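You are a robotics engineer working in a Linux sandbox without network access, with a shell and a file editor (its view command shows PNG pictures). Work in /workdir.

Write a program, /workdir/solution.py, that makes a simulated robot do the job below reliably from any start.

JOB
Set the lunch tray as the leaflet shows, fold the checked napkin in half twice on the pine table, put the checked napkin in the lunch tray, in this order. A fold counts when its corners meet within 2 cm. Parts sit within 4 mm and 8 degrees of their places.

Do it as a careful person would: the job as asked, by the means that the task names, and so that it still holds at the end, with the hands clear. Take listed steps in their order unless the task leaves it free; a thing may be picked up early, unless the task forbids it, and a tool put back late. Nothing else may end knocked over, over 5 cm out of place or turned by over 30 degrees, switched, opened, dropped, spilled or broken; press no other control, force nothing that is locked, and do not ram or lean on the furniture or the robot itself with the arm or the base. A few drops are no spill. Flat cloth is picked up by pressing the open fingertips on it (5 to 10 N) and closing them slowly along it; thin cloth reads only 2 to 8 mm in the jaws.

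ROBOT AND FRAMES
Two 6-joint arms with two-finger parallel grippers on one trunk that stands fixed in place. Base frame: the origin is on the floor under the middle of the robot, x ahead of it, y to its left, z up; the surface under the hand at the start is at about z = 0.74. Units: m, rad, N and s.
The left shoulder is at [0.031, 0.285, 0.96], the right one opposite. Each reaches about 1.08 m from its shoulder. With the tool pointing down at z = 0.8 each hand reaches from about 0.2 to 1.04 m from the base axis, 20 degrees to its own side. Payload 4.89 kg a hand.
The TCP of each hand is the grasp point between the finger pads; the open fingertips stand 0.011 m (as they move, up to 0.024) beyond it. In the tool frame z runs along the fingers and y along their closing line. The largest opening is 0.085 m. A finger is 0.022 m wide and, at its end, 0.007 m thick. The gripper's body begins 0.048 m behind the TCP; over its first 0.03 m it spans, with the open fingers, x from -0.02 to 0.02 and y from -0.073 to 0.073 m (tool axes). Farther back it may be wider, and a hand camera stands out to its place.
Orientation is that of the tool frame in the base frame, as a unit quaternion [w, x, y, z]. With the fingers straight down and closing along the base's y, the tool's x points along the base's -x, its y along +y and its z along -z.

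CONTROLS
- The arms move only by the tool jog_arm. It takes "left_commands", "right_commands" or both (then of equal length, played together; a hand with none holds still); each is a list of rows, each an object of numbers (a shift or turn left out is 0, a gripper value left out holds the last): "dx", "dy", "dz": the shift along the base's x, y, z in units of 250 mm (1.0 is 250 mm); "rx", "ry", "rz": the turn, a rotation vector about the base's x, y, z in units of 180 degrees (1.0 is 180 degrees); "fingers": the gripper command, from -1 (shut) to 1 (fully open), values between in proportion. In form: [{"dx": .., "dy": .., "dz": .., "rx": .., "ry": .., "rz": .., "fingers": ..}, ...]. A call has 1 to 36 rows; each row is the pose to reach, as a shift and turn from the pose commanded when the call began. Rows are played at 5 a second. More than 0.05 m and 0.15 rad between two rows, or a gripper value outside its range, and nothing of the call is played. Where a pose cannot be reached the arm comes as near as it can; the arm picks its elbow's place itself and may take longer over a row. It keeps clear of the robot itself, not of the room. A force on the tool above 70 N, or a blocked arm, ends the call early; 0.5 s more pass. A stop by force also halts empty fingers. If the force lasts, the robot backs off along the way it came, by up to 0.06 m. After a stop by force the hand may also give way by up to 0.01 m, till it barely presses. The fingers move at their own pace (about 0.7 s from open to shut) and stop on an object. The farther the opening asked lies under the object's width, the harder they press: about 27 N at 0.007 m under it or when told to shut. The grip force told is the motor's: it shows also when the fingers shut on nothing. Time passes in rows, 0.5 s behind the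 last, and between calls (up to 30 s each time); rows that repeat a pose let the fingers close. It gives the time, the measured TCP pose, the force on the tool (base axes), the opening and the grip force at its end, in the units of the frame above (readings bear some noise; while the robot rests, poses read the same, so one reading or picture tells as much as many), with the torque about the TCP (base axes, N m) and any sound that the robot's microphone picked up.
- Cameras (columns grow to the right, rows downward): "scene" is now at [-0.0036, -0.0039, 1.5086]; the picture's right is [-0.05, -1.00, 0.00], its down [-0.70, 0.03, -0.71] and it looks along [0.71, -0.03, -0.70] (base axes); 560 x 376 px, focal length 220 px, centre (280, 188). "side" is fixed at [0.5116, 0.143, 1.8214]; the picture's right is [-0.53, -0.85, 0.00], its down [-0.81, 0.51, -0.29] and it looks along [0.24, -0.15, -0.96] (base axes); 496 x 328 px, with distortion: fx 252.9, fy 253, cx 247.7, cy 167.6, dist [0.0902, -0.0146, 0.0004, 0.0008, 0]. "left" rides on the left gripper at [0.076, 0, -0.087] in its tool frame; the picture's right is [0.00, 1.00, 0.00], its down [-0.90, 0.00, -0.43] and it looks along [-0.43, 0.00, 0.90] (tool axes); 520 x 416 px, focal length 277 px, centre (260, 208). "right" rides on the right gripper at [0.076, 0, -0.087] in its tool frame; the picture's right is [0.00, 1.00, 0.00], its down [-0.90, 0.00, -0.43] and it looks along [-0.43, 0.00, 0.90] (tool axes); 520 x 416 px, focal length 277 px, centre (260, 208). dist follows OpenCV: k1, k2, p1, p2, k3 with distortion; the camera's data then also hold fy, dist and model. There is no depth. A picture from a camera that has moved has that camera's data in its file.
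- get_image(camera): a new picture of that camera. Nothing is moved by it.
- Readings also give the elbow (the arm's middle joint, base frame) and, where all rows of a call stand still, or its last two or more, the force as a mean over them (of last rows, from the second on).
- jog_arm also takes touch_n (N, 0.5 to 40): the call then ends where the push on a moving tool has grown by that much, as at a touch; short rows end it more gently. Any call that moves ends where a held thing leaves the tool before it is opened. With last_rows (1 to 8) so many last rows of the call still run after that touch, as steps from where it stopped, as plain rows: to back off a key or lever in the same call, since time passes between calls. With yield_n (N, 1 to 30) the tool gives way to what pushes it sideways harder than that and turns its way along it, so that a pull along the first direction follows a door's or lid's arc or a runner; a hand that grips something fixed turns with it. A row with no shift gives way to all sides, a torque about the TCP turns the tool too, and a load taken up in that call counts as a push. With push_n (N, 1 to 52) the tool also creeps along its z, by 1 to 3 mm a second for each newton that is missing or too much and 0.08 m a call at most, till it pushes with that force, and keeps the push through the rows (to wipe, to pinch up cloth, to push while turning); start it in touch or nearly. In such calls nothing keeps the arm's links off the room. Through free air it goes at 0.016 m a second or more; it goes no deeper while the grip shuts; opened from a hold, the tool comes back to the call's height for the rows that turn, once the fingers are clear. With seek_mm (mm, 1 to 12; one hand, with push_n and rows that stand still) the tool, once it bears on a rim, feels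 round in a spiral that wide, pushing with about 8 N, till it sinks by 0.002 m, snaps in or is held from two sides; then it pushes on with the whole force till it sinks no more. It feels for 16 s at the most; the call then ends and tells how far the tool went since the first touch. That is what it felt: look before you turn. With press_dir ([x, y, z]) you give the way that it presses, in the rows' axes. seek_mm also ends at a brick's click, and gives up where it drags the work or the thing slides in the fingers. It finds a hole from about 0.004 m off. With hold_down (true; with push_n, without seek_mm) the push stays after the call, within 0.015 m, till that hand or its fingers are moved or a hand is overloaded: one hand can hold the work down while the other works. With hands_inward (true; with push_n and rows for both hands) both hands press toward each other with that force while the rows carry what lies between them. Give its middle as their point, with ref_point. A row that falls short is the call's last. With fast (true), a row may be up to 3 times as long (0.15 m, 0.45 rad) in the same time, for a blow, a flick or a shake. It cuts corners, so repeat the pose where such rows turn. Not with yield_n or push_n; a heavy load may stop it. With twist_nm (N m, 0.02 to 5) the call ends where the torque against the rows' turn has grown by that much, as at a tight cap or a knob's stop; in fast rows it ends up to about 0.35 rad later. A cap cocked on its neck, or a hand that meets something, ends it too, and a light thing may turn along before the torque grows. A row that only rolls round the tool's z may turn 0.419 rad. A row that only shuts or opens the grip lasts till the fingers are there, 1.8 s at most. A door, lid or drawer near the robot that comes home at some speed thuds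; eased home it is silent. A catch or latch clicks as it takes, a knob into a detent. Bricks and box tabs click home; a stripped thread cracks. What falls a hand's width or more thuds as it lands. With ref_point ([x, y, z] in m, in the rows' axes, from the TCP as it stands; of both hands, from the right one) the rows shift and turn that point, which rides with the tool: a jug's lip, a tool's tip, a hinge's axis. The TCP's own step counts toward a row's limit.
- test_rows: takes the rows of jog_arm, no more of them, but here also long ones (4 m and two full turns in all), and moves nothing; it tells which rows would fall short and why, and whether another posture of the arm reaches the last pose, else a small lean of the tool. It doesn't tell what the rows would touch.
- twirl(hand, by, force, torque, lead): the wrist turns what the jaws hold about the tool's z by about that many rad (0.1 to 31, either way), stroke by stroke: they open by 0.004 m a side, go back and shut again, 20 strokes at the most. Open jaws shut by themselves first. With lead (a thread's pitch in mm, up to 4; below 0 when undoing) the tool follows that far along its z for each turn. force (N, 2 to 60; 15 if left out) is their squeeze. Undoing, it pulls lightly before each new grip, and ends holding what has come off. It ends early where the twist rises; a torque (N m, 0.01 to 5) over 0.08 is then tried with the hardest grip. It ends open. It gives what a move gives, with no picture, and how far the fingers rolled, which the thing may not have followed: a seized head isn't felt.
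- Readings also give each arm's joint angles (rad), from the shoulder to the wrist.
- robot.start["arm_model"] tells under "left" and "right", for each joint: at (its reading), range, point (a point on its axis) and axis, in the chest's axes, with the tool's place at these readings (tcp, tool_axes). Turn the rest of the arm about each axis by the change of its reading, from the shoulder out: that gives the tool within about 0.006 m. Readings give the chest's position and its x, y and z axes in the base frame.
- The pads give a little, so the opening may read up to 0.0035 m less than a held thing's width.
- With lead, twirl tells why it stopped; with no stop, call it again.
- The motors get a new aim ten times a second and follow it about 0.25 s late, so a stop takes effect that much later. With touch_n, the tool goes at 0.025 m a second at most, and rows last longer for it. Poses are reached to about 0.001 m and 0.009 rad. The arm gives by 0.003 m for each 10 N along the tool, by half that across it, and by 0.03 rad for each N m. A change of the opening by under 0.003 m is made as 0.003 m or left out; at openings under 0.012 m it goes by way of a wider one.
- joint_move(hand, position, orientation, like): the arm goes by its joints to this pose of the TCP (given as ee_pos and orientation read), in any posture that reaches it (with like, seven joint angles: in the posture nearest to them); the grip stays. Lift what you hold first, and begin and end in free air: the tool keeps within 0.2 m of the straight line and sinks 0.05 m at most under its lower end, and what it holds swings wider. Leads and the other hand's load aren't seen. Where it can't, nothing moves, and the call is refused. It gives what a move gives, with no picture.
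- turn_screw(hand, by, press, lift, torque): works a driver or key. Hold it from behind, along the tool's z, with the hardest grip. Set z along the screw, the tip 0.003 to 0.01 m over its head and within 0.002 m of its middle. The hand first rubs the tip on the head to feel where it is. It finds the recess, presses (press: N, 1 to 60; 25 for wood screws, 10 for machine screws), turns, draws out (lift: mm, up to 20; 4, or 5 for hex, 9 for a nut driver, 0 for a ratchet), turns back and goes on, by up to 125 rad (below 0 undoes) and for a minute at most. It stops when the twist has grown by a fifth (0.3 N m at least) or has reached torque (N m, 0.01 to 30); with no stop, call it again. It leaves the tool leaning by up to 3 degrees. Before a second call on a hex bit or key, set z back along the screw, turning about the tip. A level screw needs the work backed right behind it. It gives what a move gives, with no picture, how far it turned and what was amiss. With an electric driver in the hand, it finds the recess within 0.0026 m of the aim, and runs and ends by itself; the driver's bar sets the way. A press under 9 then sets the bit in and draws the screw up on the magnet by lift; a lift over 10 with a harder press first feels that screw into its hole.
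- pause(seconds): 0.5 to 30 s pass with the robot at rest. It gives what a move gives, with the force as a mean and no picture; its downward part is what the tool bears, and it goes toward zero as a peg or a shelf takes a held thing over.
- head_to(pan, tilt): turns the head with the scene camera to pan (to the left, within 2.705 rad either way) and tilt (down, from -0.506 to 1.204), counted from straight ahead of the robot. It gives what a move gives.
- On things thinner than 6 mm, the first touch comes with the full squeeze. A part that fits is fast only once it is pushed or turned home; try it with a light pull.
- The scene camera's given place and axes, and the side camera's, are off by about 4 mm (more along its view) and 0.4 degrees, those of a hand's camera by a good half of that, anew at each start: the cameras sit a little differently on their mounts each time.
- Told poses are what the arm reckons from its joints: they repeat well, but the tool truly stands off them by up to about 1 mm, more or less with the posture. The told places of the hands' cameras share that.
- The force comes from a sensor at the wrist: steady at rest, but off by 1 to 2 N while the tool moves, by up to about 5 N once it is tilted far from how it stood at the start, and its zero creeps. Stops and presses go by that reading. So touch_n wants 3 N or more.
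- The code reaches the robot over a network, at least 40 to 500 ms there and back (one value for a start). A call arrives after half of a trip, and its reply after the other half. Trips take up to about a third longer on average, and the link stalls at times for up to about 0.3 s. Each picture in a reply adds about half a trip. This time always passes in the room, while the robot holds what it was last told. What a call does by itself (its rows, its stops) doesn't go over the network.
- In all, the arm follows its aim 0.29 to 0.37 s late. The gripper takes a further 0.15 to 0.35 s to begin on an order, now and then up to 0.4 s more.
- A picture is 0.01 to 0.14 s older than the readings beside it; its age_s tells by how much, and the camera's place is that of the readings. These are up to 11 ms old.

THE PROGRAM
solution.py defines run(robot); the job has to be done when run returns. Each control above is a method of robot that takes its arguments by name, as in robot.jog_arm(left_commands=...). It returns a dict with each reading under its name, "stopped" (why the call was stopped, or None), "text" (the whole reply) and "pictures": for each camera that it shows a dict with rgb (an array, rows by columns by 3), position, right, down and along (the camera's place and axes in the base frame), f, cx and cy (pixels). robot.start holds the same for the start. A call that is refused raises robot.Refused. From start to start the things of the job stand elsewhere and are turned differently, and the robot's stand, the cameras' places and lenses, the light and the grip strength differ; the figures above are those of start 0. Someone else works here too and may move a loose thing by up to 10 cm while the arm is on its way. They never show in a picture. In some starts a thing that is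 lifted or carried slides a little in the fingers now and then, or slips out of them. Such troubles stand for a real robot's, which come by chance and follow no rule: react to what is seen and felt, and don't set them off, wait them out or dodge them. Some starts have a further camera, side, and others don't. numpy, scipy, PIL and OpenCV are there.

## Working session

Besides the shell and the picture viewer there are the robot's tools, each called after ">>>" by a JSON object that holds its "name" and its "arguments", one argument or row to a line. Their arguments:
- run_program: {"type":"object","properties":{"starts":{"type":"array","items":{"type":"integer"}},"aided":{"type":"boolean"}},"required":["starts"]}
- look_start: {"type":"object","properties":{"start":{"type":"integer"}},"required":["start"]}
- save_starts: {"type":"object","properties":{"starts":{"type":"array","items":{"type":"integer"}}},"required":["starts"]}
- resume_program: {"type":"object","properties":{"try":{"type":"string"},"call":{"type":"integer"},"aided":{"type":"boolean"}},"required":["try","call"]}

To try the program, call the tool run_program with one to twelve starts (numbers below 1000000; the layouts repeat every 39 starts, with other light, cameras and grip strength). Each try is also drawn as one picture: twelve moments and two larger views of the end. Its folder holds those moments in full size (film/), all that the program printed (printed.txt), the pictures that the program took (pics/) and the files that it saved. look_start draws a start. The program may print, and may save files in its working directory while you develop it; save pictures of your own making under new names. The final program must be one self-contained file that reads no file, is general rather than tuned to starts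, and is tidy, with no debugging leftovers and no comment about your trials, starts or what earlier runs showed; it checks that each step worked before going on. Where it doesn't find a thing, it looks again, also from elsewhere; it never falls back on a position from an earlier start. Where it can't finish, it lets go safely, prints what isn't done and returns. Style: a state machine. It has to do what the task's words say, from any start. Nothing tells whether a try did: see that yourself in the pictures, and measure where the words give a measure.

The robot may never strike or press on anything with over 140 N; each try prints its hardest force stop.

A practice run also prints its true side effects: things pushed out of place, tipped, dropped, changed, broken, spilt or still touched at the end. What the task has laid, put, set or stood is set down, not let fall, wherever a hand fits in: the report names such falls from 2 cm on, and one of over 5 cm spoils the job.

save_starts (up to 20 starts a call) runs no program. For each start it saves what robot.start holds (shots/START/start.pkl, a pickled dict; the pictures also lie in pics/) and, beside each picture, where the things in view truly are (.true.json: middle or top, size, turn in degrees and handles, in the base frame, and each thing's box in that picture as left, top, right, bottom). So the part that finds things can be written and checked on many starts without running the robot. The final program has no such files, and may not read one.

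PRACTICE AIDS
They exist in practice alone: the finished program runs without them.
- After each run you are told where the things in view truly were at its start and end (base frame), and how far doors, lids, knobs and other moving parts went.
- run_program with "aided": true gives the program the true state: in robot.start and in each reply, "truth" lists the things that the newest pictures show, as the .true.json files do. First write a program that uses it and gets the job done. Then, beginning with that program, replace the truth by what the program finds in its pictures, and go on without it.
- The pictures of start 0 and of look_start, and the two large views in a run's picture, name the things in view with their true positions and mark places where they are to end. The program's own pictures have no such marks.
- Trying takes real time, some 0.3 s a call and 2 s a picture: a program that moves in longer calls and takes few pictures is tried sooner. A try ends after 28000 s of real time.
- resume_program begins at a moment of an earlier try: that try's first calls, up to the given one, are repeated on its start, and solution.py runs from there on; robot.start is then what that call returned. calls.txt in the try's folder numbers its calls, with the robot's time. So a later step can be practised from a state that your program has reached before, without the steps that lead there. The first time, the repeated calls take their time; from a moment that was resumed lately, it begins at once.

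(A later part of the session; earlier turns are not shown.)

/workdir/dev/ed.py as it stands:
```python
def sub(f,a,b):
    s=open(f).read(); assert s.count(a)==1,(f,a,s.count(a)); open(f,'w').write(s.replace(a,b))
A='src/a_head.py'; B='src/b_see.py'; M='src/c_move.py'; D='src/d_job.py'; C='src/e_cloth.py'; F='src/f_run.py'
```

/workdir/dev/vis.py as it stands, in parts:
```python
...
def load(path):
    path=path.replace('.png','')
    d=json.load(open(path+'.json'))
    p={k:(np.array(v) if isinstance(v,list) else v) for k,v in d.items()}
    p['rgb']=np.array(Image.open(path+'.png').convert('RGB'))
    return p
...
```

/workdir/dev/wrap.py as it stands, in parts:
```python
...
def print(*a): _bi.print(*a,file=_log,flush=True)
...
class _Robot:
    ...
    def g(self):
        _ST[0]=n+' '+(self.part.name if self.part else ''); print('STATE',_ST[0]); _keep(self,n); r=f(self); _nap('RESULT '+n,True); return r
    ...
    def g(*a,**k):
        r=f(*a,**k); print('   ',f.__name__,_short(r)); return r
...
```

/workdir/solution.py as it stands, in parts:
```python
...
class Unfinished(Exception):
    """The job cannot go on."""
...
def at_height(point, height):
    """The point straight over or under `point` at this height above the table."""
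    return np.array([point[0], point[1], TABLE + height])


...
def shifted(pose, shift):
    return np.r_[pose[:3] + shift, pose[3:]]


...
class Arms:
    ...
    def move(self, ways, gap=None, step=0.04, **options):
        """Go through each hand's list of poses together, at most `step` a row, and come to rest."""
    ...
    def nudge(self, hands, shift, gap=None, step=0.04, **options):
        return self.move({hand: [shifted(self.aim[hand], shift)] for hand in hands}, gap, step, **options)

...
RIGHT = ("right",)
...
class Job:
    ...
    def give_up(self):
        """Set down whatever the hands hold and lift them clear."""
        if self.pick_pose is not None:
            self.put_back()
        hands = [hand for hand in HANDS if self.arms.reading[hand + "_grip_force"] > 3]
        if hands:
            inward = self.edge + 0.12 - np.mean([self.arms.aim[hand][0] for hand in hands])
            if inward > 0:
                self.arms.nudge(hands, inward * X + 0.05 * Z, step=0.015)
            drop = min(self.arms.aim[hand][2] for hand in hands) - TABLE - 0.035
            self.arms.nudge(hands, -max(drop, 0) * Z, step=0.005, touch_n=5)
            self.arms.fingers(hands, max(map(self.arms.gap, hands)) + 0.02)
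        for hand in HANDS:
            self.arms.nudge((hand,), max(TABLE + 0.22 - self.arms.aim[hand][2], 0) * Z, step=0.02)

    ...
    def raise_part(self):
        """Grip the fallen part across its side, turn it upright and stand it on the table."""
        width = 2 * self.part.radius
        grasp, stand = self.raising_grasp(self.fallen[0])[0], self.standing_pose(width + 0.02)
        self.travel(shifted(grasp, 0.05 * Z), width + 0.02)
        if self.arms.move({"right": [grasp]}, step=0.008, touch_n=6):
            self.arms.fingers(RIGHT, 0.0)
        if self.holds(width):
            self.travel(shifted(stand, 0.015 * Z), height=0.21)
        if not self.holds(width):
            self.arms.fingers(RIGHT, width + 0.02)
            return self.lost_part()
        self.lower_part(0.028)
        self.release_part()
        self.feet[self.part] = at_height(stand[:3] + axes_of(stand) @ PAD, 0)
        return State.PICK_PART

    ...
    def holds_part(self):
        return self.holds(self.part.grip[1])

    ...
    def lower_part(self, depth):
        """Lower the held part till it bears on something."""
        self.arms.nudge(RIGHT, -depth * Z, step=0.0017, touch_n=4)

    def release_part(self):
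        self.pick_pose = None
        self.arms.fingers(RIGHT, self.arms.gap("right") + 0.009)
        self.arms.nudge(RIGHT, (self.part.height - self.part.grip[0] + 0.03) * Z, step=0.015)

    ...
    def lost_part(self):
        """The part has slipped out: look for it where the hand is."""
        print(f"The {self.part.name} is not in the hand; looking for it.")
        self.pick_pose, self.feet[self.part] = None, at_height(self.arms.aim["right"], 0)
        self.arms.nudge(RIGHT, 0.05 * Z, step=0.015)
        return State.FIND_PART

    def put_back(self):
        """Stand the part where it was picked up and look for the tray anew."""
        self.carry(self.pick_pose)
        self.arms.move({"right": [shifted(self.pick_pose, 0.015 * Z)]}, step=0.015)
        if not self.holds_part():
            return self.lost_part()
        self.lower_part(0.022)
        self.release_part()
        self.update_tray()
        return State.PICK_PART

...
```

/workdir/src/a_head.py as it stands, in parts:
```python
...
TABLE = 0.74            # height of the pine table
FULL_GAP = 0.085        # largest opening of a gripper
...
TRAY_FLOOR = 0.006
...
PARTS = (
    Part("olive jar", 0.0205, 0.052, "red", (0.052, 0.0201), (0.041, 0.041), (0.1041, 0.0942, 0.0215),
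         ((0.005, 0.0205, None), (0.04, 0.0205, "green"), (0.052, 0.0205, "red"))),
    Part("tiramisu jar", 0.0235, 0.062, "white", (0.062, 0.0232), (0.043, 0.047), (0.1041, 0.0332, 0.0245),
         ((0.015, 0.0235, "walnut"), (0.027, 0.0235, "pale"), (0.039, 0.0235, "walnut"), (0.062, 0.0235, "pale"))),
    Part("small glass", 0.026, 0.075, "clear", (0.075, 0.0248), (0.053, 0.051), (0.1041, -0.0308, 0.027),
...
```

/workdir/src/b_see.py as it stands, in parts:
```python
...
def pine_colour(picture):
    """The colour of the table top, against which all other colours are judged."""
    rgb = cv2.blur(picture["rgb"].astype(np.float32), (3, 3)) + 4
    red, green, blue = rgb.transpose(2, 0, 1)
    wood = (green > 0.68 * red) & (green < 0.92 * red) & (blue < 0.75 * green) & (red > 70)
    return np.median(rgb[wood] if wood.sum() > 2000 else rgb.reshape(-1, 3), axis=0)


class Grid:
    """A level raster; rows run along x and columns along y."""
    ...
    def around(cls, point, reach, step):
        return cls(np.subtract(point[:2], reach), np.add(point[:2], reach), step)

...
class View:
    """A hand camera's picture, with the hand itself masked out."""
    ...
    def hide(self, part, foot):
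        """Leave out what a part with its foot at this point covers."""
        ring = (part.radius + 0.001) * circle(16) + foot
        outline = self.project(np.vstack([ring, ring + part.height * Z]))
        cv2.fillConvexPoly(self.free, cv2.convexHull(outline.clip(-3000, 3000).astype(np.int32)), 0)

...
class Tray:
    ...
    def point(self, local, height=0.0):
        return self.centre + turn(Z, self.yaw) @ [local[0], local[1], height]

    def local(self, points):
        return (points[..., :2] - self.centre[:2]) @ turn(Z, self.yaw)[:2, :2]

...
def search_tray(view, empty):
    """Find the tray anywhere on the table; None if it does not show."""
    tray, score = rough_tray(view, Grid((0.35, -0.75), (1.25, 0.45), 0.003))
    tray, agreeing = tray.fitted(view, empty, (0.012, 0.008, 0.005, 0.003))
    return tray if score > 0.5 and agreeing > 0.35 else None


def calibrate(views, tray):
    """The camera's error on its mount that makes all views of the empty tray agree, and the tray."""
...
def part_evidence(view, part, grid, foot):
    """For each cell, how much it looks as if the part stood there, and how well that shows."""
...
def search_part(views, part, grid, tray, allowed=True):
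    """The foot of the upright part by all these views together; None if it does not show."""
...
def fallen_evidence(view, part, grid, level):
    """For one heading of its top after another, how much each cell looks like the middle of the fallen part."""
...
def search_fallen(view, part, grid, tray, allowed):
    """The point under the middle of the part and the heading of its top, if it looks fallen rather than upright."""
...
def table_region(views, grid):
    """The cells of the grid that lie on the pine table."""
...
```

```bash
cd /workdir && cat src/e_cloth.py src/f_run.py; cat mk.sh; cat dev/wall.py; cat dev/t_ly16.py
```

```text
    # ---- folding the napkin

    def sight_napkin(self, near, height):
        """Look until the whole napkin shows in the middle of the picture."""
        self.travel(LEFT_PARKED, FULL_GAP, "left")
        elsewhere = [self.tray.point(offset) for offset in ((-0.1, 0.35), (0.1, 0.5), (-0.1, 0.6), (-0.1, 0))]
        for _ in range(8):
            outline = napkin_outline(self.look_from(sighting(near, height)), self.edge)
            if outline is None and not elsewhere:
                break
            if outline is None:
                near, height = elsewhere.pop(0), 0.54
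                continue
            self.sheet = Sheet(outline)
            if np.linalg.norm(self.sheet.centre - at_height(near, 0)) < 0.05:
                return
            near = self.sheet.centre
        raise Unfinished("the napkin was not found")

    def glide(self, keys, half=GRIP_HALF, step=0.016, alike=False):
        """Move both hands, at a fixed spacing, through keys of (x, y, direction, height, lean)."""
        way = [np.array(keys[0])]
        for key in map(np.array, keys[1:]):
            count = int(np.linalg.norm((key - way[-1]) * [1, 1, 0.17, 1, 0.14]) / step) + 2
            way += list(np.linspace(way[-1], key, count)[1:])
        pairs = [pair(key, key[2], half, *key[3:], alike) for key in way]
        while pairs and not self.arms.together(pairs):
            misses = [max(np.linalg.norm((poses[hand] - self.arms.aim[hand])[:3]) for hand in HANDS) for poses in pairs]
            if self.arms.reading["stopped"] or min(misses) > 0.04:
                raise Unfinished("the hands were held up at the napkin")
            pairs = pairs[np.argmin(misses) + 2:]       # cut the corner that the arms do not reach

    def bring_hands(self, poses, gap):
        """Take both hands to these poses; False if the napkin has been moved meanwhile."""
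        self.travel(poses["right"], gap)
        there = self.sheet.still_there(self.look(), 0.025 if self.seen_twice else 0.01)
        return there and self.travel(poses["left"], gap, "left")

    def holds_cloth(self, bunched=True):
        """Whether both hands hold cloth; unless it may be `bunched`, it has to lie flat in the jaws."""
        return all(0.0007 < self.arms.gap(hand) < (0.015 if bunched else 0.007) for hand in HANDS)

    def let_go(self, gap, comb=0.0):
        """Open both hands and lift them off the cloth; with `comb` they stroke its held end flat."""
        self.arms.fingers(HANDS, gap)
        self.arms.nudge(HANDS, comb * X + 0.03 * Z, step=0.008)
        self.arms.nudge(HANDS, 0.1 * Z - 1.2 * comb * X)

    def find_napkin(self):
        """See how the napkin lies, and so whether the last fold is good and what comes next."""
        before = self.sheet
        if before is None:
            self.expected = self.tray.point((-0.03, 0.37))
        self.sight_napkin(self.expected, (0.54, 0.46, 0.38)[self.folds])
        sheet, self.expected, self.folds = self.sheet, self.sheet.centre, self.sheet.folds()
        self.seen_twice = before is not None and np.abs(sheet.corners - before.corners).max() < 0.004
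        if self.folds is None:
            raise Unfinished("the napkin lies neither flat nor neatly folded")
        if self.folds == 0:
            upright = pair(sheet.centre, sheet.yaw, PINCH_HALF, 0.05, alike=True)
            return State.DRAW_NAPKIN if any(pose[4:].any() for pose in upright.values()) else State.FIRST_FOLD
        overhang = self.edge + NAPKIN_SIDE / self.folds - sheet.corners[2:, 0].max()
        least, most = (0.0, 0.019) if self.folds == 1 else (0.017, 0.027)
        ready = least < overhang < most and abs(sheet.yaw) < 0.1
        if self.folds == 1:
            return State.SECOND_FOLD if ready else State.DRAW_NAPKIN
        return State.CARRY_NAPKIN if ready and self.napkin_turned else State.TURN_NAPKIN

    def slide(self, paths):
        """Press the open fingertips on what lies under them, take it along these paths and lift off."""
        pressing = {"push_n": 3.5, "press_dir": [0, 0, -1]}
        self.arms.move({hand: path[:1] for hand, path in paths.items()})
        self.arms.play({hand: path[:1] * 8 for hand, path in paths.items()}, **pressing)
        self.arms.play({hand: [np.r_[pose[:2], self.arms.aim[hand][2], pose[3:]] for pose in path + path[-1:]]
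                        for hand, path in paths.items()}, **pressing)
        self.arms.nudge(paths, 0.1 * Z, step=0.015)
        self.arms.take_bearings()

    def draw_napkin(self):
        """Slide the napkin by its near end: when flat to where both hands reach, else over the table's edge."""
        sheet = self.sheet
        half = GRIP_HALF if self.folds else sheet.width / 2 - 0.03
        hem = sheet.near + 0.035 * heading(sheet.yaw)
        start = pair(hem, sheet.yaw, half, 0.006, alike=not self.folds)
        if not self.bring_hands(pair(hem, sheet.yaw, max(half, APPROACH_HALF), 0.096, alike=not self.folds), 0.02):
            return State.FIND_NAPKIN
        far = self.edge + NAPKIN_SIDE + (-0.01 if self.folds else 0.018)
        goal = at_height((far - sheet.length + 0.035,
                          self.tray.point(TRAY_HALF)[1] + sheet.width / 2 + (0.05 if self.folds else 0.03)), 0)
        paths = {hand: [] for hand in HANDS}
        for share in np.linspace(0, 1, 13):
            yaw = sheet.yaw * (1 - share)
            for hand, pose in start.items():
                tip = hem + share * (goal - hem) + SIDE[hand] * half * heading(yaw + np.pi / 2) + 0.006 * Z
                paths[hand].append(pose_with(FINGERTIP, tip, pose[3] + yaw - sheet.yaw, *pose[4:]))
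        self.slide(paths)
        self.expected = goal + (sheet.length / 2 - 0.035) * X
        return State.FIND_NAPKIN

    def first_fold(self):
        """Pinch both ends of the napkin's midline, lift till the halves hang together, and lay them down.

        The strip is laid beside the tray, with one end just over the table's edge.
        """
        centre, yaw = self.sheet.centre - 0.002 * Y, self.sheet.yaw + MIDLINE_SKEW
        down = pair(centre, yaw, PINCH_HALF, 0.006, alike=True)
        if not self.bring_hands({hand: shifted(pose, 0.095 * Z) for hand, pose in down.items()}, 0.035):
            return State.FIND_NAPKIN
        self.arms.together([down])
        gaps = [0.035] * 4 + list(np.linspace(0.03, 0, 7)) + [0]
        self.arms.play({hand: [down[hand]] * len(gaps) for hand in HANDS}, gaps, push_n=7, press_dir=[0, 0, -1])
        if not self.holds_cloth():
            self.let_go(0.035)
            self.arms.take_bearings()
            return State.FIND_NAPKIN
        x = self.edge + NAPKIN_SIDE / 2
        for y in self.tray.point(TRAY_HALF)[1] + np.arange(0.04, 0.2, 0.01):
            if abs(pair((x + 0.005, y), -np.pi / 2, PINCH_HALF, 0.01, -0.25, True)["left"][4]) < 0.22:
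                break
        laying = [(x + inward, y + aside, -np.pi / 2, height, lean) for inward, aside, height, lean in (
            (0.005, 0.195, 0.18, 0), (0.005, 0.195, 0.158, 0), (0.005, 0.15, 0.135, 0), (0.005, 0.09, 0.077, -0.1),
            (0.005, 0.01, 0.007, -0.25), (-OVERHANG, 0, 0.007, -0.25))]
        self.glide([(*centre[:2], yaw, 0.002, 0), (*centre[:2], yaw, 0.19, 0), laying[0]], PINCH_HALF, alike=True)
        self.arms.take_bearings()
        self.glide(laying, PINCH_HALF, alike=True)
        self.let_go(0.025)
        self.expected, self.folds = at_height((x, y + 0.08), 0), 1
        return State.FIND_NAPKIN

    def take_at_edge(self, y, sweep):
        """Grip what overhangs the table's edge by its faces; gives the key at which it is held, or None.

        The lower fingers lift the overhang from underneath before the jaws shut.  With `sweep`
        they shut as they rise, so that the upper ones draw more cloth in.
        """
        def key(back, under, gap):
            """The key with the lower fingertips this far back from the edge and under it."""
            return np.array([self.edge + 0.002 - back + gap / 2 * np.cos(LEAN), y, 0,
                             0.001 - under + gap / 2 * np.sin(LEAN), LEAN])

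        stages = [(0.002, 0.026, 0.06)] if sweep else [(0.002, 0.046, FULL_GAP), (0, 0, 0.06)]
        ready = key(*stages[0])
        over = (ready[0] - 0.02, y, 0, 0.12, 0.3)
        if not self.bring_hands(pair(over, 0, APPROACH_HALF, *over[3:]), stages[0][2]):
            return None
        way_in = [over, (ready[0] - 0.042, y, 0, 0.05, LEAN), ready - [0.042, 0, 0, 0, 0], ready]
        self.glide(way_in, step=0.02)
        steps = np.vstack([np.linspace(start, end, 9)[1:] for start, end in zip(stages, stages[1:] + [(0, 0, 0)])]
                          + [np.zeros((3, 3))])
        pairs = [pair(key(*step), 0, GRIP_HALF, *key(*step)[3:]) for step in steps]
        paths, gaps = {hand: [poses[hand] for poses in pairs] for hand in HANDS}, list(steps[:, 2])
        self.arms.play(paths, gaps)
        if self.holds_cloth(bunched=sweep):
            return key(0, 0, 0)
        self.arms.play({hand: path[::-1] for hand, path in paths.items()}, gaps[::-1])
        self.glide([key(*steps[0]), *way_in[::-1]], step=0.01)
        return None

    def strip_end(self):
        """Where the far end of the held strip lies."""
        for hand in ("right", "left"):
            outline = napkin_outline(self.look(hand), self.edge)
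            if outline is not None:
                return far_end(outline)
        raise Unfinished("the far end of the napkin does not show")

    def second_fold(self):
        """Take the strip's near end, draw the strip back and lay that end on the far one."""
        held = self.take_at_edge(self.sheet.near[1], sweep=True)
        if held is None:
            return State.FIND_NAPKIN
        slack = held + [0.065, 0, 0, 0.09, -0.3]
        self.glide([held, slack])
        in_jaws = NAPKIN_SIDE - (self.strip_end()[0] + 0.006 - held[0])
        top = np.array([self.edge - 0.015, held[1], 0, 0.167, 0.1])
        self.glide([slack, top])
        end = self.strip_end()
        x, aside = end[0] - in_jaws - 0.002, end[1] + 0.002 - held[1]
        self.glide([top, (x - 0.09, held[1] + 0.4 * aside, 0, 0.122, 0),
                    (x - 0.03, held[1] + 0.8 * aside, 0, 0.057, -0.18), (x, held[1] + aside, 0, 0.011, -0.25)],
                   step=0.012)
        self.let_go(0.02, comb=0.025)
        self.expected, self.folds = end - 0.08 * X, 2
        return State.FIND_NAPKIN

    def turn_napkin(self):
        """Slide the folded napkin round on the table till its open end overhangs the edge.

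        Its four corners can then be carried in one grip, and so stay together.
        """
        sheet, half = self.sheet, NAPKIN_SIDE / 4
        self.update_tray()
        y = self.tray.point(TRAY_HALF)[1] + 0.14

        def pressing(point, yaw):
            return np.array([*point[:2], TABLE + 0.019, 0.75 * np.pi + yaw, 0, 0])

        if self.napkin_turned:
            path = [pressing(sheet.corners[2] - turn(Z, sheet.yaw) @ [half, -half, 0], sheet.yaw)]
        else:
            start = pressing(sheet.corners[3] - turn(Z, sheet.yaw) @ [half, half, 0], sheet.yaw + np.pi)
            clear = pressing((self.edge + 0.125, y), sheet.yaw + np.pi)
            path = [*np.linspace(start, clear, 5), *np.linspace(clear, pressing(clear, 0), 25)[1:]]
        goal = pressing((self.edge + half - 0.023, y - 0.03), 0)
        path += list(np.linspace(path[-1], goal, 7)[1:])
        self.travel(shifted(path[0], 0.09 * Z), FULL_GAP, "left")
        self.slide({"left": path})
        self.expected, self.napkin_turned = goal[:3], True
        return State.FIND_NAPKIN

    def carry_napkin(self):
        """Take the folded napkin by its open end and lay it in the compartment, spine first."""
        self.update_tray()
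        held = self.take_at_edge(self.sheet.near[1], sweep=False)
        if held is None:
            return State.FIND_NAPKIN
        hang = self.sheet.far[0] - held[0] + TRAY_FLOOR
        laying = [(*self.tray.point(NAPKIN_PLACE + (beyond, 0))[:2], self.tray.yaw, height, 0.5)
                  for beyond, height in ((0.075, 0.19), (0.075, hang - 0.01), (0.05, hang - 0.03), (-0.05, 0.018))]
        self.glide([held, (held[0] + 0.06, held[1], 0, 0.19, 0.3), laying[0]])
        self.glide(laying)
        self.let_go(0.02, comb=-0.018)
        return State.CHECK_NAPKIN

    def check_napkin(self):
        """See that the napkin lies folded in its compartment."""
        place = self.tray.point(NAPKIN_PLACE)
        self.sight_napkin(place, 0.36)
        sheet = self.sheet
        if np.linalg.norm(sheet.centre - place) > 0.04 or max(sheet.length, sheet.width) > 0.195 or sheet.filled < 0.75:
            raise Unfinished("the napkin does not lie folded in the tray")
        self.napkin_placed = True
        return State.CHECK_TRAY


def run(robot):
    job = Job(robot)
    try:
        job.run()
    except (Unfinished, robot.Refused) as trouble:
        print(f"Stopped: {trouble}.  Not done: {'; '.join(job.undone())}.")
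        with suppress(Unfinished, robot.Refused):
            job.give_up()
cd /workdir; cat src/*.py "$@" > solution.py; python3 -c "import ast;ast.parse(open('solution.py').read())"; date

# ---- development: lay each part against a wall of the tray, to practise the recovery
import random as _rnd
_LAID=set()
def _lay_seat(self):
    part=self.part
    if part.name in _LAID or PARTS.index(part) not in TUNE.get('which',range(6)): return _seat0(self)
    _LAID.add(part.name)
    _rnd.seed(int(1e4*self.robot.start['left_ee_pos'][0])*10+PARTS.index(part)+TUNE.get('seed',0))
    r,h=part.radius,part.height
    for _ in range(200):
        kind=_rnd.choice(['right','right','near','in right','in far','in near','corner'])
        skew=_rnd.choice([0,0,_rnd.uniform(-0.6,0.6)]); flip=_rnd.choice([0,np.pi]); u=_rnd.uniform(-1,1)
        d=r*np.cos(skew)+h/2*abs(np.sin(skew))+0.002
        loc,direction={'right':((0.09*u,-TRAY_HALF[1]-d),0),'near':((-TRAY_HALF[0]-d,0.08*u),np.pi/2),
          'in right':((-0.03+0.02*u,TRAY_INNER[1]+d),0),'in far':((TRAY_INNER[0]-d,0.02+0.02*u),np.pi/2),
          'in near':((-TRAY_HALF[0]+0.008+d,0.02+0.02*u),np.pi/2),'corner':((TRAY_INNER[0]-h/2-0.004-r*abs(np.sin(skew)),TRAY_INNER[1]+d),0)}[kind]
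        direction=direction+skew+flip
        place=self.tray.point(loc,0.006 if kind.startswith(('in','co')) else 0)
        self.fallen=(place,direction)
        g=self.raising_grasp(at_height(place,0.046-max(r,0.019)))[0]
        ax=place+np.linspace(-0.5,0.5,7)[:,None]*h*heading(direction)
        if spare_reach('right',g)>0.004 and clearance([g],2*r+0.02,self.obstacles())>0.008 and all(np.linalg.norm((ax-f)[:,:2],axis=1).min()>q+r+0.008 for f,q,_ in self.obstacles()): break
    stand=self.standing_pose(2*r+0.02); foot=at_height(stand[:3]+axes_of(stand)@PAD,0)
    now=self.arms.aim['right']; goal=pose_with(PAD,foot+part.grip[0]*Z,*now[3:]); goal=within_turn('right',goal)
    self.carry(goal); self.arms.move({'right':[shifted(goal,0.012*Z)]},step=0.015)
    if not self.holds_part(): return self.lost_part()
    self.lower_part(0.02); self.release_part(); self.look()
    c=np.array(TRUTH[part.name]['centre']); stand=shifted(stand,at_height(c,0)-foot)
    self.travel(shifted(stand,(h+0.0)*Z),2*r+0.02,height=0.23); self.arms.move({'right':[shifted(stand,0.003*Z)]},step=0.01,touch_n=8)
    self.arms.fingers(RIGHT,0.0)
    self.travel(shifted(g,0.02*Z),height=0.21); self.arms.move({'right':[g]},step=0.004,touch_n=5)
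    self.arms.fingers(RIGHT,2*r+0.008)
    res=self.lost_part(); self.look(); t=TRUTH[part.name]
    print('LAID',part.name,kind,'dir %.2f'%direction,'want',np.round(loc,3),'is',self.tray.local(np.array(t['centre'])).round(3),t['centre'][2],t['tilt'])
    return res
_seat0=Job.seat_part; Job.seat_part=_lay_seat
Job.find_napkin=lambda self: State.DONE
VARIANTS.update({6:dict(which=(1,2,3)),19:dict(which=(2,3,4)),8:dict(which=(1,2,3)),13:dict(which=(0,2,5)),23:dict(which=(2,3)),35:dict(which=(1,2))})
from t_ly7 import *
for d,names in (('069_start3022',(1,2)),('069_start3027',(0,3)),('069_start3028',(5,)),('070_start3036',(2,)),('070_start3037',(5,5)),('070_start3038',(1,5)),('070_start3041',(1,))):
    F=[f for f in sorted(glob.glob('runs/%s/pics/*_right.png'%d)) if '/000' not in f]; P=[load(f) for f in F]; pine=pine_colour(P[0])
    V=[View(p,FULL_GAP,pine,np.zeros(6)) for p in P[:5]]; m,T=calibrate(V,search_tray(V[0],PARTS))
    S=[(f,p) for f,p in zip(F[5:],P[5:]) if abs(p['position'][2]-TABLE-0.4)<0.006 and abs(p['along'][2])>0.995]
    for (f,p),k in zip(S,names):
        part=PARTS[k]; v=View(p,FULL_GAP,pine,m); g=Grid.around(v.origin,0.22,0.002); allowed=table_region([v],g)
        for q in PARTS[:k]:
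            foot=T.point(q.pocket,TRAY_FLOOR); v.hide(q,foot); allowed&=np.linalg.norm(g.xy-foot[:2],axis=2)>q.radius+0.01
        foot=search_part([v],part,g,T,allowed)
        g2=Grid.around(foot,0.06,0.002); lv=foot[2]-TABLE
        print(d,f[-13:],len(S),part.name,'fallen?',search_fallen(v,part,g,T,allowed),'upright at',T.local(foot).round(3).tolist(),'up %.2f'%part_evidence(v,part,g2,lv)[0].max(),'lying %.2f'%max(s.max() for _,s in fallen_evidence(v,part,g2,lv)))
```

```bash
cd /workdir && cat > dev/t_ly17.py <<'E'
from t_ly7 import *
for d in ('069_start3028','070_start3037','070_start3038'):
    print(open('runs/%s/printed.txt'%d).read())
    F=[f for f in sorted(glob.glob('runs/%s/pics/*_right.png'%d)) if '/000' not in f]; P=[load(f) for f in F]; pine=pine_colour(P[0])
    V=[View(p,FULL_GAP,pine,np.zeros(6)) for p in P[:5]]; m,T=calibrate(V,search_tray(V[0],PARTS))
    S=[(f,p) for f,p in zip(F[5:],P[5:]) if abs(p['position'][2]-TABLE-0.4)<0.006 and abs(p['along'][2])>0.995]
    for (f,p) in S:
        k=5
        part=PARTS[k]; v=View(p,FULL_GAP,pine,m); g=Grid.around(v.origin,0.22,0.002); allowed=table_region([v],g)
        for q in PARTS[:k]:
            foot=T.point(q.pocket,TRAY_FLOOR); v.hide(q,foot); allowed&=np.linalg.norm(g.xy-foot[:2],axis=2)>q.radius+0.01
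        foot=search_part([v],part,g,T,allowed)
        print(d,f[-13:],v.origin.round(3),'fallen?',search_fallen(v,part,g,T,allowed),'foot',foot)
        if foot is not None:
            g2=Grid.around(foot,0.06,0.002); lv=foot[2]-TABLE
            print('    upright at',T.local(foot).round(3).tolist(),'up %.2f'%part_evidence(v,part,g2,lv)[0].max(),'lying %.2f'%max(s.max() for _,s in fallen_evidence(v,part,g2,lv)))
E
head -20 dev/t_ly7.py; sh mk.sh; python3 dev/t_ly17.py
```

```text
import sys,time,pickle; sys.path.insert(0,'dev')
from t_nap import *
D=pickle.load(open('tmp/ly.pkl','rb'))
def mk(x):
    v=View(load(x['file']),x['gap'],x['pine'],x['m']); T=Tray(*x['tray']); part=next(p for p in PARTS if p.name==x['name'])
    return v,T,part,np.array(x['T'][x['name']]['centre'])
if __name__=='__main__':
  for x in D:
    if (x['d'],x['n']) in (('runs/074_start6',91),('runs/074_start6',93),('runs/074_start6',101),('runs/074_start19',144),('runs/074_start19',148)):
        v,T,part,c=mk(x)
        for reach in (0.1,0.22):
            g=Grid.around(c,reach,0.002); allowed=table_region([v],g); near=np.linalg.norm(g.xy-c[:2],axis=2)<0.01
            ground=T.ground(g.xy,part); lv=T.ground(c[None,:2],part)[0]
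            up=cv2.dilate(sum(part_evidence(v,part,g,l)[0]*(ground==l) for l in np.unique(ground)),np.ones((31,31)))
            best=max((float((s*near).max()),round(d,2)) for d,s in fallen_evidence(v,part,g,lv))
            print(x['d'],x['n'],reach,'allowed',allowed[near].mean(),'level',lv,'upright %.2f'%up[near].max(),best)
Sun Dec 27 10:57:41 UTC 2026
The pepper pot is not in the hand; looking for it.

069_start3028 090_right.png [ 0.7 -0.4  1.1] fallen? None foot None
069_start3028 117_right.png [ 0.5 -0.1  1.1] fallen? None foot [ 0.6 -0.   0.7]
    upright at [-0.185, 0.075] up 0.80 lying 0.42
The pepper pot is not in the hand; looking for it.
The pepper pot is not in the hand; looking for it.

070_start3037 112_right.png [ 0.6 -0.2  1.1] fallen? None foot [ 0.6 -0.1  0.7]
    upright at [-0.192, -0.052] up 0.82 lying 0.40
070_start3037 123_right.png [ 0.6 -0.2  1.1] fallen? None foot [ 0.6 -0.2  0.7]
    upright at [-0.181, -0.077] up 0.81 lying 0.37
The tiramisu jar is not in the hand; looking for it.
The pepper pot is not in the hand; looking for it.

070_start3038 044_right.png [ 0.8 -0.2  1.1] fallen? None foot [ 0.8 -0.4  0.7]
    upright at [-0.028, -0.203] up 0.58 lying 0.36
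070_start3038 118_right.png [ 0.8 -0.4  1.1] fallen? None foot [ 0.8 -0.4  0.7]
    upright at [-0.05, -0.157] up 0.61 lying 0.34
070_start3038 128_right.png [ 0.7 -0.3  1.1] fallen? None foot [ 0.8 -0.4  0.7]
    upright at [-0.06, -0.162] up 0.65 lying 0.31
```

```bash
cd /workdir && grep -n -B12 -A12 "PUT_BACK" runs/075_start35/log.txt | cut -c1-220 | head -70; cat runs/075_start35/printed.txt
```

```text
103-  #66 t105 r2 [0.9437, -0.1061, 0.8401] F[-0.1, 0.7, -0.9] g0.0403  
104-  #67 t106 r31 [0.9439, -0.1062, 0.8358] F[-0.3, 0.9, 0.7] g0.0403 {'touch_n': 4} STOP stopped in row 6 (right hand): the force on the tool changed by as much as was asked; the 
105-  #68 t108 r2 [0.9441, -0.1059, 0.8395] F[-0.7, 0.3, -0.8] g0.0403  
106-  #69 t109 r2 [0.9449, -0.106, 0.8392] F[-0.4, 0.6, -1.2] g0.0403  
107-  #70 t110 r31 [0.9453, -0.1061, 0.8357] F[-0.5, 0.3, 1.2] g0.0403 {'touch_n': 4} STOP stopped in row 5 (right hand): the force on the tool changed by as much as was asked; the 
108-  #71 t111 r2 [0.9455, -0.106, 0.8395] F[-0.9, 0.5, -0.9] g0.0403  
109-  #72 t112 r2 [0.9476, -0.1059, 0.8396] F[-0.9, 0.8, -0.5] g0.0403  
110-  #73 t114 r31 [0.9474, -0.106, 0.8355] F[0.2, 0.8, 0.6] g0.0403 {'touch_n': 4} STOP stopped in row 6 (right hand): the force on the tool changed by as much as was asked; the 
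111-  #74 t116 r2 [0.9478, -0.106, 0.8392] F[-0.5, 0.4, -0.2] g0.0403  
112-  #75 t117 r2 [0.948, -0.1054, 0.8388] F[-0.7, 0.9, -0.5] g0.0403  
113-  #76 t118 r31 [0.948, -0.1051, 0.8352] F[-0.8, 0.8, 1.3] g0.0403 {'touch_n': 4} STOP stopped in row 6 (right hand): the force on the tool changed by as much as was asked; the 
114-  #77 t120 r2 [0.9481, -0.1054, 0.839] F[-0.1, 0.6, -1.0] g0.0403  
115:STATE PUT_BACK olive jar
116-  #78 t124 r20 [0.6543, -0.3336, 0.8347] F[0.6, 1.4, -0.8] g0.0403  
117-  #79 t126 r3 [0.6547, -0.3333, 0.8083] F[-0.6, 0.2, 4.9] g0.0403  
118-  #80 t127 r14 [0.6547, -0.3333, 0.8084] F[0.6, 1.1, 1.9] g0.0403 {'touch_n': 4} STOP stopped in row 3 (right hand): the force on the tool changed by as much as was asked; the 
119-  #81 t129 r3 [0.6547, -0.3333, 0.8084] F[0.6, 0.6, 0.9] g0.0501  
120-  #82 t130 r4 [0.6549, -0.3337, 0.8494] F[0.4, 0.8, -0.8] g0.0501  
121-  #83 t133 r10 [0.7941, -0.2216, 1.0531] F[-1.0, 0.0, 0.8] g0.0848  
122-  #84 picture right
123-    fitted Tray([ 0.848  -0.1942] -0.0069) 0.9045
124-    search_tray Tray([ 0.848  -0.1942] -0.0069)
125-STATE PICK_PART olive jar
126-  #85 t136 r11 [0.654, -0.3344, 0.8307] F[0.4, 0.9, 0.1] g0.0627  
127-  #86 picture right
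```

```bash
cd /workdir && cat runs/075_start19/printed.txt; grep -n "STATE\|thud" runs/075_start19/log.txt | cut -c1-160 | head -80
```

```text
2:STATE SURVEY 
39:STATE NEXT_PART 
40:STATE PICK_PART olive jar
48:STATE SEAT_PART olive jar
62:STATE CHECK_PART olive jar
66:STATE NEXT_PART olive jar
67:STATE PICK_PART tiramisu jar
72:STATE FIND_PART tiramisu jar
77:STATE PICK_PART tiramisu jar
85:STATE SEAT_PART tiramisu jar
99:STATE CHECK_PART tiramisu jar
103:STATE NEXT_PART tiramisu jar
104:STATE PICK_PART small glass
116:STATE FIND_PART small glass
128:STATE SHIFT_PART small glass
136:STATE FIND_PART small glass
145:STATE RAISE_PART small glass
154:STATE FIND_PART small glass
163:STATE RAISE_PART small glass
173:STATE PICK_PART small glass
181:STATE SEAT_PART small glass
195:STATE CHECK_PART small glass
199:STATE NEXT_PART small glass
200:STATE PICK_PART lemonade bottle
205:STATE FIND_PART lemonade bottle
213:STATE SHIFT_PART lemonade bottle
221:STATE FIND_PART lemonade bottle
230:STATE RAISE_PART lemonade bottle
240:STATE PICK_PART lemonade bottle
264:STATE FIND_PART lemonade bottle
272:STATE RAISE_PART lemonade bottle
280:STATE PICK_PART lemonade bottle
288:STATE SEAT_PART lemonade bottle
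302:STATE CHECK_PART lemonade bottle
306:STATE NEXT_PART lemonade bottle
307:STATE PICK_PART salt cellar
331:STATE FIND_PART salt cellar
339:STATE SHIFT_PART salt cellar
346:STATE FIND_PART salt cellar
354:STATE RAISE_PART salt cellar
362:STATE PICK_PART salt cellar
370:STATE SEAT_PART salt cellar
384:STATE CHECK_PART salt cellar
388:STATE NEXT_PART salt cellar
389:STATE PICK_PART pepper pot
397:STATE SEAT_PART pepper pot
411:STATE CHECK_PART pepper pot
415:STATE NEXT_PART pepper pot
416:STATE CHECK_TRAY 
433:STATE NEXT_PART 
```

```bash
cd /workdir && sed -n 1,70p runs/075_start35/log.txt | cut -c1-230; echo ......; sed -n 64,116p runs/075_start19/log.txt | cut -c1-230; echo ....; sed -n 198,206p runs/075_start19/log.txt | cut -c1-230
```

```text
TUNE {'which': (1, 2)}
STATE SURVEY 
  #1 t3 l11 [0.4501, 0.519, 1.0798] F[0.3, -0.7, 0.3] g0.0851  
  #2 t6 r14 [0.5956, -0.244, 1.1529] F[-0.3, 0.0, 0.0] g0.0851  
  #3 picture right
    fitted Tray([ 0.847  -0.1891] -0.0018) 0.8880
    search_tray Tray([ 0.847  -0.1891] -0.0018)
  #4 t9 r7 [0.7226, -0.2217, 0.9928] F[-0.8, -0.3, 0.6] g0.0851  
  #5 picture right
  #6 t14 r19 [0.7583, -0.319, 0.9888] F[0.2, 1.0, 0.9] g0.0851  
  #7 picture right
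  #8 t16 r9 [0.6576, -0.238, 1.0492] F[-0.7, 0.1, 0.2] g0.0851  
  #9 picture right
  #10 t19 r7 [0.7954, -0.3914, 1.0482] F[-1.7, 1.2, 0.4] g0.0851  
  #11 picture right
    fitted Tray([ 0.847  -0.1891] -0.0016) 0.9100
    fitted Tray([ 0.8459 -0.1901] -0.0003) 0.7435
    fitted Tray([ 0.8501 -0.196 ] 0.0001) 0.9878
    fitted Tray([ 0.8466 -0.1991] 0.0001) 0.8622
    fitted Tray([ 0.8462 -0.2   ] -0.0015) 0.6837
    fitted Tray([ 0.8466 -0.1946] -0.0010) 0.8723
    fitted Tray([ 0.8462 -0.1947] -0.0005) 0.7863
    fitted Tray([ 0.8464 -0.1947] -0.0000) 0.9814
    fitted Tray([ 0.8465 -0.1948] -0.0006) 0.9029
    fitted Tray([ 0.8465 -0.1949] -0.0003) 0.9506
    fitted Tray([ 0.8466 -0.1946] -0.0008) 0.8723
    fitted Tray([ 0.8462 -0.1947] -0.0005) 0.7863
    fitted Tray([ 0.8464 -0.1947] 0.0001) 0.9868
    fitted Tray([ 0.8465 -0.1947] -0.0006) 0.8964
    fitted Tray([ 0.8465 -0.1948] -0.0001) 0.9444
    calibrate [-0.0022  0.0009 -0.001   0.0028 -0.0057 -0.0005] Tray([ 0.8464 -0.1947] -0.0005)
    near_edge 0.5850
    search_part [ 0.656 -0.33   0.74 ]
    search_part [ 0.626 -0.238  0.74 ]
    search_part [ 0.652 -0.418  0.74 ]
    search_part [ 0.938 -0.412  0.74 ]
    search_part [ 0.748 -0.424  0.74 ]
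    search_part [ 0.818 -0.396  0.74 ]
STATE NEXT_PART 
STATE PICK_PART olive jar
  #12 t33 r12 [0.6535, -0.3348, 0.8312] F[-0.3, 0.0, 0.3] g0.0633  
  #13 picture right
    measure_part [ 0.6564 -0.3294  0.74  ] 0.0001 0.8056
  #14 t36 r7 [0.6541, -0.3342, 0.7916] F[0.8, 0.5, 1.0] g0.0633 {'touch_n': 6} 
  #15 picture right
    measure_part [ 0.6564 -0.3294  0.74  ] 0.0001 0.8472
  #16 t38 r3 [0.6542, -0.3342, 0.7919] F[0.5, 0.4, 0.9] g0.0409  
STATE SEAT_PART olive jar
  #17 t42 r19 [0.8934, -0.1219, 0.8353] F[-0.5, 0.0, -1.0] g0.0403  
  #18 picture right
    measure_part [ 0.8963 -0.1206  0.7837] 0.0006 0.2639
    held_foot [ 0.8986 -0.1197  0.7837]
    fitted Tray([ 0.8456 -0.1945] -0.0023) 0.9943
  #19 t44 r5 [0.9447, -0.1027, 0.8357] F[-2.6, 0.6, 4.8] g0.0403  
  #20 picture right
    measure_part [ 0.9501 -0.1001  0.7838] 0.0032 0.2213
    held_foot [ 0.9498 -0.0998  0.7838]
  #21 t46 r3 [0.9451, -0.1029, 0.8355] F[-1.4, 1.5, 11.6] g0.0403  
  #22 t47 r24 [0.9461, -0.1027, 0.8355] F[1.2, 1.2, 1.6] g0.0403 {'touch_n': 4} STOP stopped in row 4 (right hand): the force on the tool changed by as much as was asked; the 
  #23 t48 r2 [0.9451, -0.1035, 0.8384] F[-0.3, 1.6, -1.2] g0.0403  
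  #24 t50 r2 [0.9467, -0.1046, 0.8391] F[-0.1, 1.2, -1.0] g0.0403  
  #25 t51 r31 [0.9464, -0.1042, 0.8356] F[-0.7, 1.1, 1.4] g0.0403 {'touch_n': 4} STOP stopped in row 5 (right hand): the force on the tool changed by as much as was asked; the 
  #26 t52 r2 [0.9465, -0.1041, 0.8393] F[-0.9, 0.8, -1.0] g0.0403  
  #27 t53 r2 [0.9466, -0.1022, 0.8387] F[-0.7, 0.4, -1.5] g0.0403  
  #28 t55 r31 [0.9464, -0.1021, 0.8357] F[-0.1, 0.9, 1.1] g0.0403 {'touch_n': 4} STOP stopped in row 6 (right hand): the force on the tool changed by as much as was asked; the 
  #29 t56 r2 [0.9466, -0.1023, 0.8392] F[-0.7, 0.8, -0.9] g0.0403  
  #30 t57 r2 [0.9449, -0.1014, 0.8396] F[-0.6, 0.2, -0.7] g0.0403  
  #31 t59 r31 [0.9451, -0.1016, 0.8357] F[-0.6, 0.0, 1.1] g0.0403 {'touch_n': 4} STOP stopped in row 6 (right hand): the force on the tool changed by as much as was asked; the 
  #32 t60 r2 [0.9442, -0.1016, 0.8393] F[-0.8, 0.7, -0.7] g0.0403  
  #33 t61 r2 [0.9434, -0.1034, 0.8396] F[0.1, 0.9, -1.2] g0.0403  
......
    measure_part [ 0.9495 -0.0502  0.746 ] 0.0003 0.8194
    in_pocket True
STATE NEXT_PART olive jar
STATE PICK_PART tiramisu jar
  #26 t59 r15 [0.6392, -0.1341, 0.8411] F[-0.5, -0.5, 0.3] g0.0696  
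  #27 picture right
    measure_part [ 0.6442 -0.1317  0.74  ] -0.0009 0.1656
    search_part None
STATE FIND_PART tiramisu jar
  #28 t62 r8 [0.5572, -0.1466, 1.0287] F[0.1, -0.6, 0.3] g0.0851  
  #29 picture right
    search_fallen None
    search_part [ 0.636 -0.182  0.74 ]
STATE PICK_PART tiramisu jar
  #30 t68 r8 [0.6313, -0.1839, 0.8406] F[-0.3, -0.6, -0.1] g0.0692  
  #31 picture right
    measure_part [ 0.6364 -0.1822  0.74  ] 0.0001 0.9306
  #32 t71 r8 [0.6315, -0.1838, 0.7939] F[-0.5, 0.1, 0.2] g0.0692 {'touch_n': 6} 
  #33 picture right
    measure_part [ 0.6363 -0.182   0.74  ] 0.0001 0.7639
  #34 t74 r3 [0.6315, -0.1839, 0.7941] F[-0.7, 0.0, 0.3] g0.0462  
STATE SEAT_PART tiramisu jar
  #35 t78 r18 [0.9189, -0.1631, 0.837] F[-0.5, -0.4, -1.3] g0.0462  
  #36 picture right
    measure_part [ 0.9215 -0.1583  0.783 ] 0.0002 0.5000
    held_foot [ 0.9215 -0.1584  0.783 ]
    fitted Tray([ 0.8448 -0.1438] -0.0020) 0.9055
  #37 t80 r5 [0.9469, -0.1157, 0.8351] F[0.0, -0.8, -1.7] g0.0462  
  #38 picture right
    measure_part [ 0.9496 -0.1107  0.7813] 0.0002 0.4722
    held_foot [ 0.9496 -0.1107  0.7813]
  #39 t81 r2 [0.9458, -0.1156, 0.8332] F[-0.4, -0.7, -1.5] g0.0462  
  #40 t86 r24 [0.9464, -0.1156, 0.8] F[-0.6, -0.7, 0.4] g0.0462 {'touch_n': 4} STOP stopped in row 23 (right hand): the force on the tool changed by as much as was asked; the
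  #41 t88 r3 [0.9464, -0.1156, 0.8001] F[-0.8, -0.6, -0.1] g0.0555  
  #42 t90 r5 [0.9463, -0.1157, 0.8492] F[-0.5, -0.8, -0.3] g0.0555  
STATE CHECK_PART tiramisu jar
  #43 picture right
    measure_part [ 0.9492 -0.1111  0.746 ] 0.0003 0.9306
    in_pocket True
STATE NEXT_PART tiramisu jar
STATE PICK_PART small glass
  #44 t93 r12 [0.7667, -0.3288, 0.8544] F[-0.4, -0.4, 0.7] g0.0747  
  #45 picture right
    measure_part [ 0.772  -0.3271  0.74  ] 0.0000 0.9861
  #46 t96 r8 [0.7669, -0.3295, 0.8041] F[-0.5, -0.6, 0.2] g0.0747 {'touch_n': 6} 
  #47 picture right
    measure_part [ 0.7721 -0.3274  0.74  ] -0.0002 0.7500
  #48 t99 r3 [0.7672, -0.3295, 0.8043] F[-0.9, -0.3, 0.3] g0.0522  
  #50 t101 r12 [0.7291, -0.3634, 0.8795] F[0.0, -0.4, -0.2] g0.0081  STOP stopped in row 7 (right hand): the held thing left the tool; the commanded pose is now the
  #51 t104 r11 [0.6388, -0.4463, 0.816] F[-0.5, -0.5, -0.2] g0.0000  
The small glass is not in the hand; looking for it.
  #52 t106 r5 [0.6387, -0.4461, 0.8662] F[-0.8, -1.1, -0.3] g0.0000  
STATE FIND_PART small glass
....
    in_pocket True
STATE NEXT_PART small glass
STATE PICK_PART lemonade bottle
  #108 t260 r12 [0.8689, -0.4125, 0.9168] F[0.0, 0.6, 0.5] g0.0536  
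  #109 picture right
    measure_part [ 0.8729 -0.4129  0.74  ] 0.0009 0.1081
    search_part None
STATE FIND_PART lemonade bottle
  #110 t262 r6 [0.7834, -0.4149, 1.0289] F[-0.6, 0.0, 0.3] g0.0851  
```

```bash
cd /workdir && cat > dev/t_held.py <<'E'
import glob,re,collections,numpy as np
S=collections.defaultdict(list)
for f in sorted(glob.glob('runs/0[4-7]*_start*/log.txt')):
    L=open(f).read().split('\n'); st=None; rec=None
    for l in L:
        if l.startswith('STATE'):
            if rec and rec['m']: rec['next']=l.split()[1]; S[rec['part']].append(rec)
            rec=dict(f=f,part=' '.join(l.split()[2:]),m=[],n=0) if l.startswith('STATE SEAT_PART') else None
        elif rec is not None:
            m=re.search(r'measure_part \[.*\] (\S+) (\S+)',l)
            if m: rec['m'].append((float(m[1]),float(m[2])))
            if "touch_n" in l: rec['n']+=1
for p,R in S.items():
    ok=[r for r in R if r['n']==1 and r['next']=='CHECK_PART']
    a=np.array([r['m'][0] for r in ok])
    print(p,len(R),len(ok),'agree pct',np.percentile(a[:,1],[0,2,10,50]).round(2),'swell',np.percentile(a[:,0],[0,2,98,100]).round(4))
    for r in R:
        if r not in ok and r['n']>0: print('    ',r['f'],r['m'],r['n'],r['next'])
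E
python3 dev/t_held.py
```

```text
olive jar 36 35 agree pct [0.35 0.39 0.4  0.46] swell [-0.0006 -0.0005  0.0003  0.0004]
     runs/075_start35/log.txt [(0.0006, 0.2639), (0.0032, 0.2213)] 19 PUT_BACK
tiramisu jar 32 32 agree pct [0.44 0.46 0.49 0.53] swell [-0.001  -0.0004  0.0004  0.0004]
small glass 28 28 agree pct [0.4  0.4  0.43 0.47] swell [-0.0025 -0.0013  0.0003  0.0004]
lemonade bottle 27 26 agree pct [0.44 0.44 0.44 0.47] swell [-0.0003 -0.0002  0.0001  0.0001]
     runs/043_start2024/log.txt [(-0.0001, 0.4861), (-0.0001, 0.5)] 2 CHECK_PART
salt cellar 27 26 agree pct [0.   0.09 0.29 0.41] swell [-0.0041 -0.0026  0.014   0.0143]
     runs/048_start6/log.txt [(-0.0011, 0.5042), (-0.001, 0.4156)] 5 CHECK_PART
pepper pot 27 27 agree pct [0.41 0.42 0.43 0.45] swell [-0.0019 -0.0016 -0.0004 -0.0003]
```

```bash
cd /workdir && python3 - <<'E'
import sys; sys.path.insert(0,'dev')
from ed import *
sub(D,'''        if self.pick_pose is not None:
            self.put_back()
        hands =''','''        if self.pick_pose is not None:
            with suppress(Unfinished):
                self.put_back()
        hands =''')
sub(D,'''        self.lower_part(0.028)
        self.release_part()
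        self.feet[self.part] = at_height(stand''','''        self.set_down()
        self.feet[self.part] = at_height(stand''')
sub(D,'''        """Lower the held part till it bears on something."""
        self.arms.nudge(RIGHT, -depth * Z, step=0.0017, touch_n=4)
''','''        """Lower the held part till it bears on something; False if it has met nothing."""
        self.arms.nudge(RIGHT, -depth * Z, step=0.0017, touch_n=4)
        return bool(self.arms.reading["stopped"])

    def set_down(self):
        """Stand the held part on what is under it."""
        if not self.lower_part(0.05):
            raise Unfinished(f"the {self.part.name} could not be set down")
        self.release_part()
''')
sub(D,'''        self.arms.move({"right": [shifted(self.pick_pose, 0.015 * Z)]}, step=0.015)
        if not self.holds_part():
            return self.lost_part()
        self.lower_part(0.022)
        self.release_part()
''','''        self.arms.move({"right": [shifted(self.pick_pose, 0.03 * Z)]}, step=0.015)
        if not self.holds_part():
            return self.lost_part()
        self.set_down()
''')
E
sh mk.sh; awk 'length>120' src/*.py; python3 -m pyflakes solution.py 2>/dev/null; wc solution.py; grep -n "lower_part\|set_down" solution.py
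```

```text
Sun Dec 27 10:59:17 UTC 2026
 1486  9021 75495 solution.py
1072:        self.set_down()
1158:    def lower_part(self, depth):
1163:    def set_down(self):
1165:        if not self.lower_part(0.05):
1197:            self.lower_part(rise + 0.027)
1220:        self.set_down()
```

```bash
cd /workdir && cp solution.py tmp/final_076.py && rm -rf tmp/src_076 && cp -r src tmp/src_076 && cat dev/judge.py
```

```text
import numpy as np, itertools, sys
OFF=np.array([(0.1041,0.0942),(0.1041,0.0332),(0.1041,-0.0308),(0.1041,-0.0928),(0.005,-0.1038),(-0.075,-0.1038)])
def judge(text):
    for line in text.strip().split('\n'):
        v=line.split(); s=v[0]; v=np.array(v[1:],float)/1000
        tray=v[:2]; parts=v[2:14].reshape(6,2); c=v[14:].reshape(4,2)
        e=np.linalg.norm(parts-tray-OFF,axis=1)*1000
        d=max(np.linalg.norm(a-b) for a,b in itertools.combinations(c,2))*1000
        print(s,'worst part %.1f mm'%e.max(),'corner spread %.1f mm'%d,'OK' if e.max()<4 and d<20 else 'FAIL')
judge(sys.stdin.read())
```

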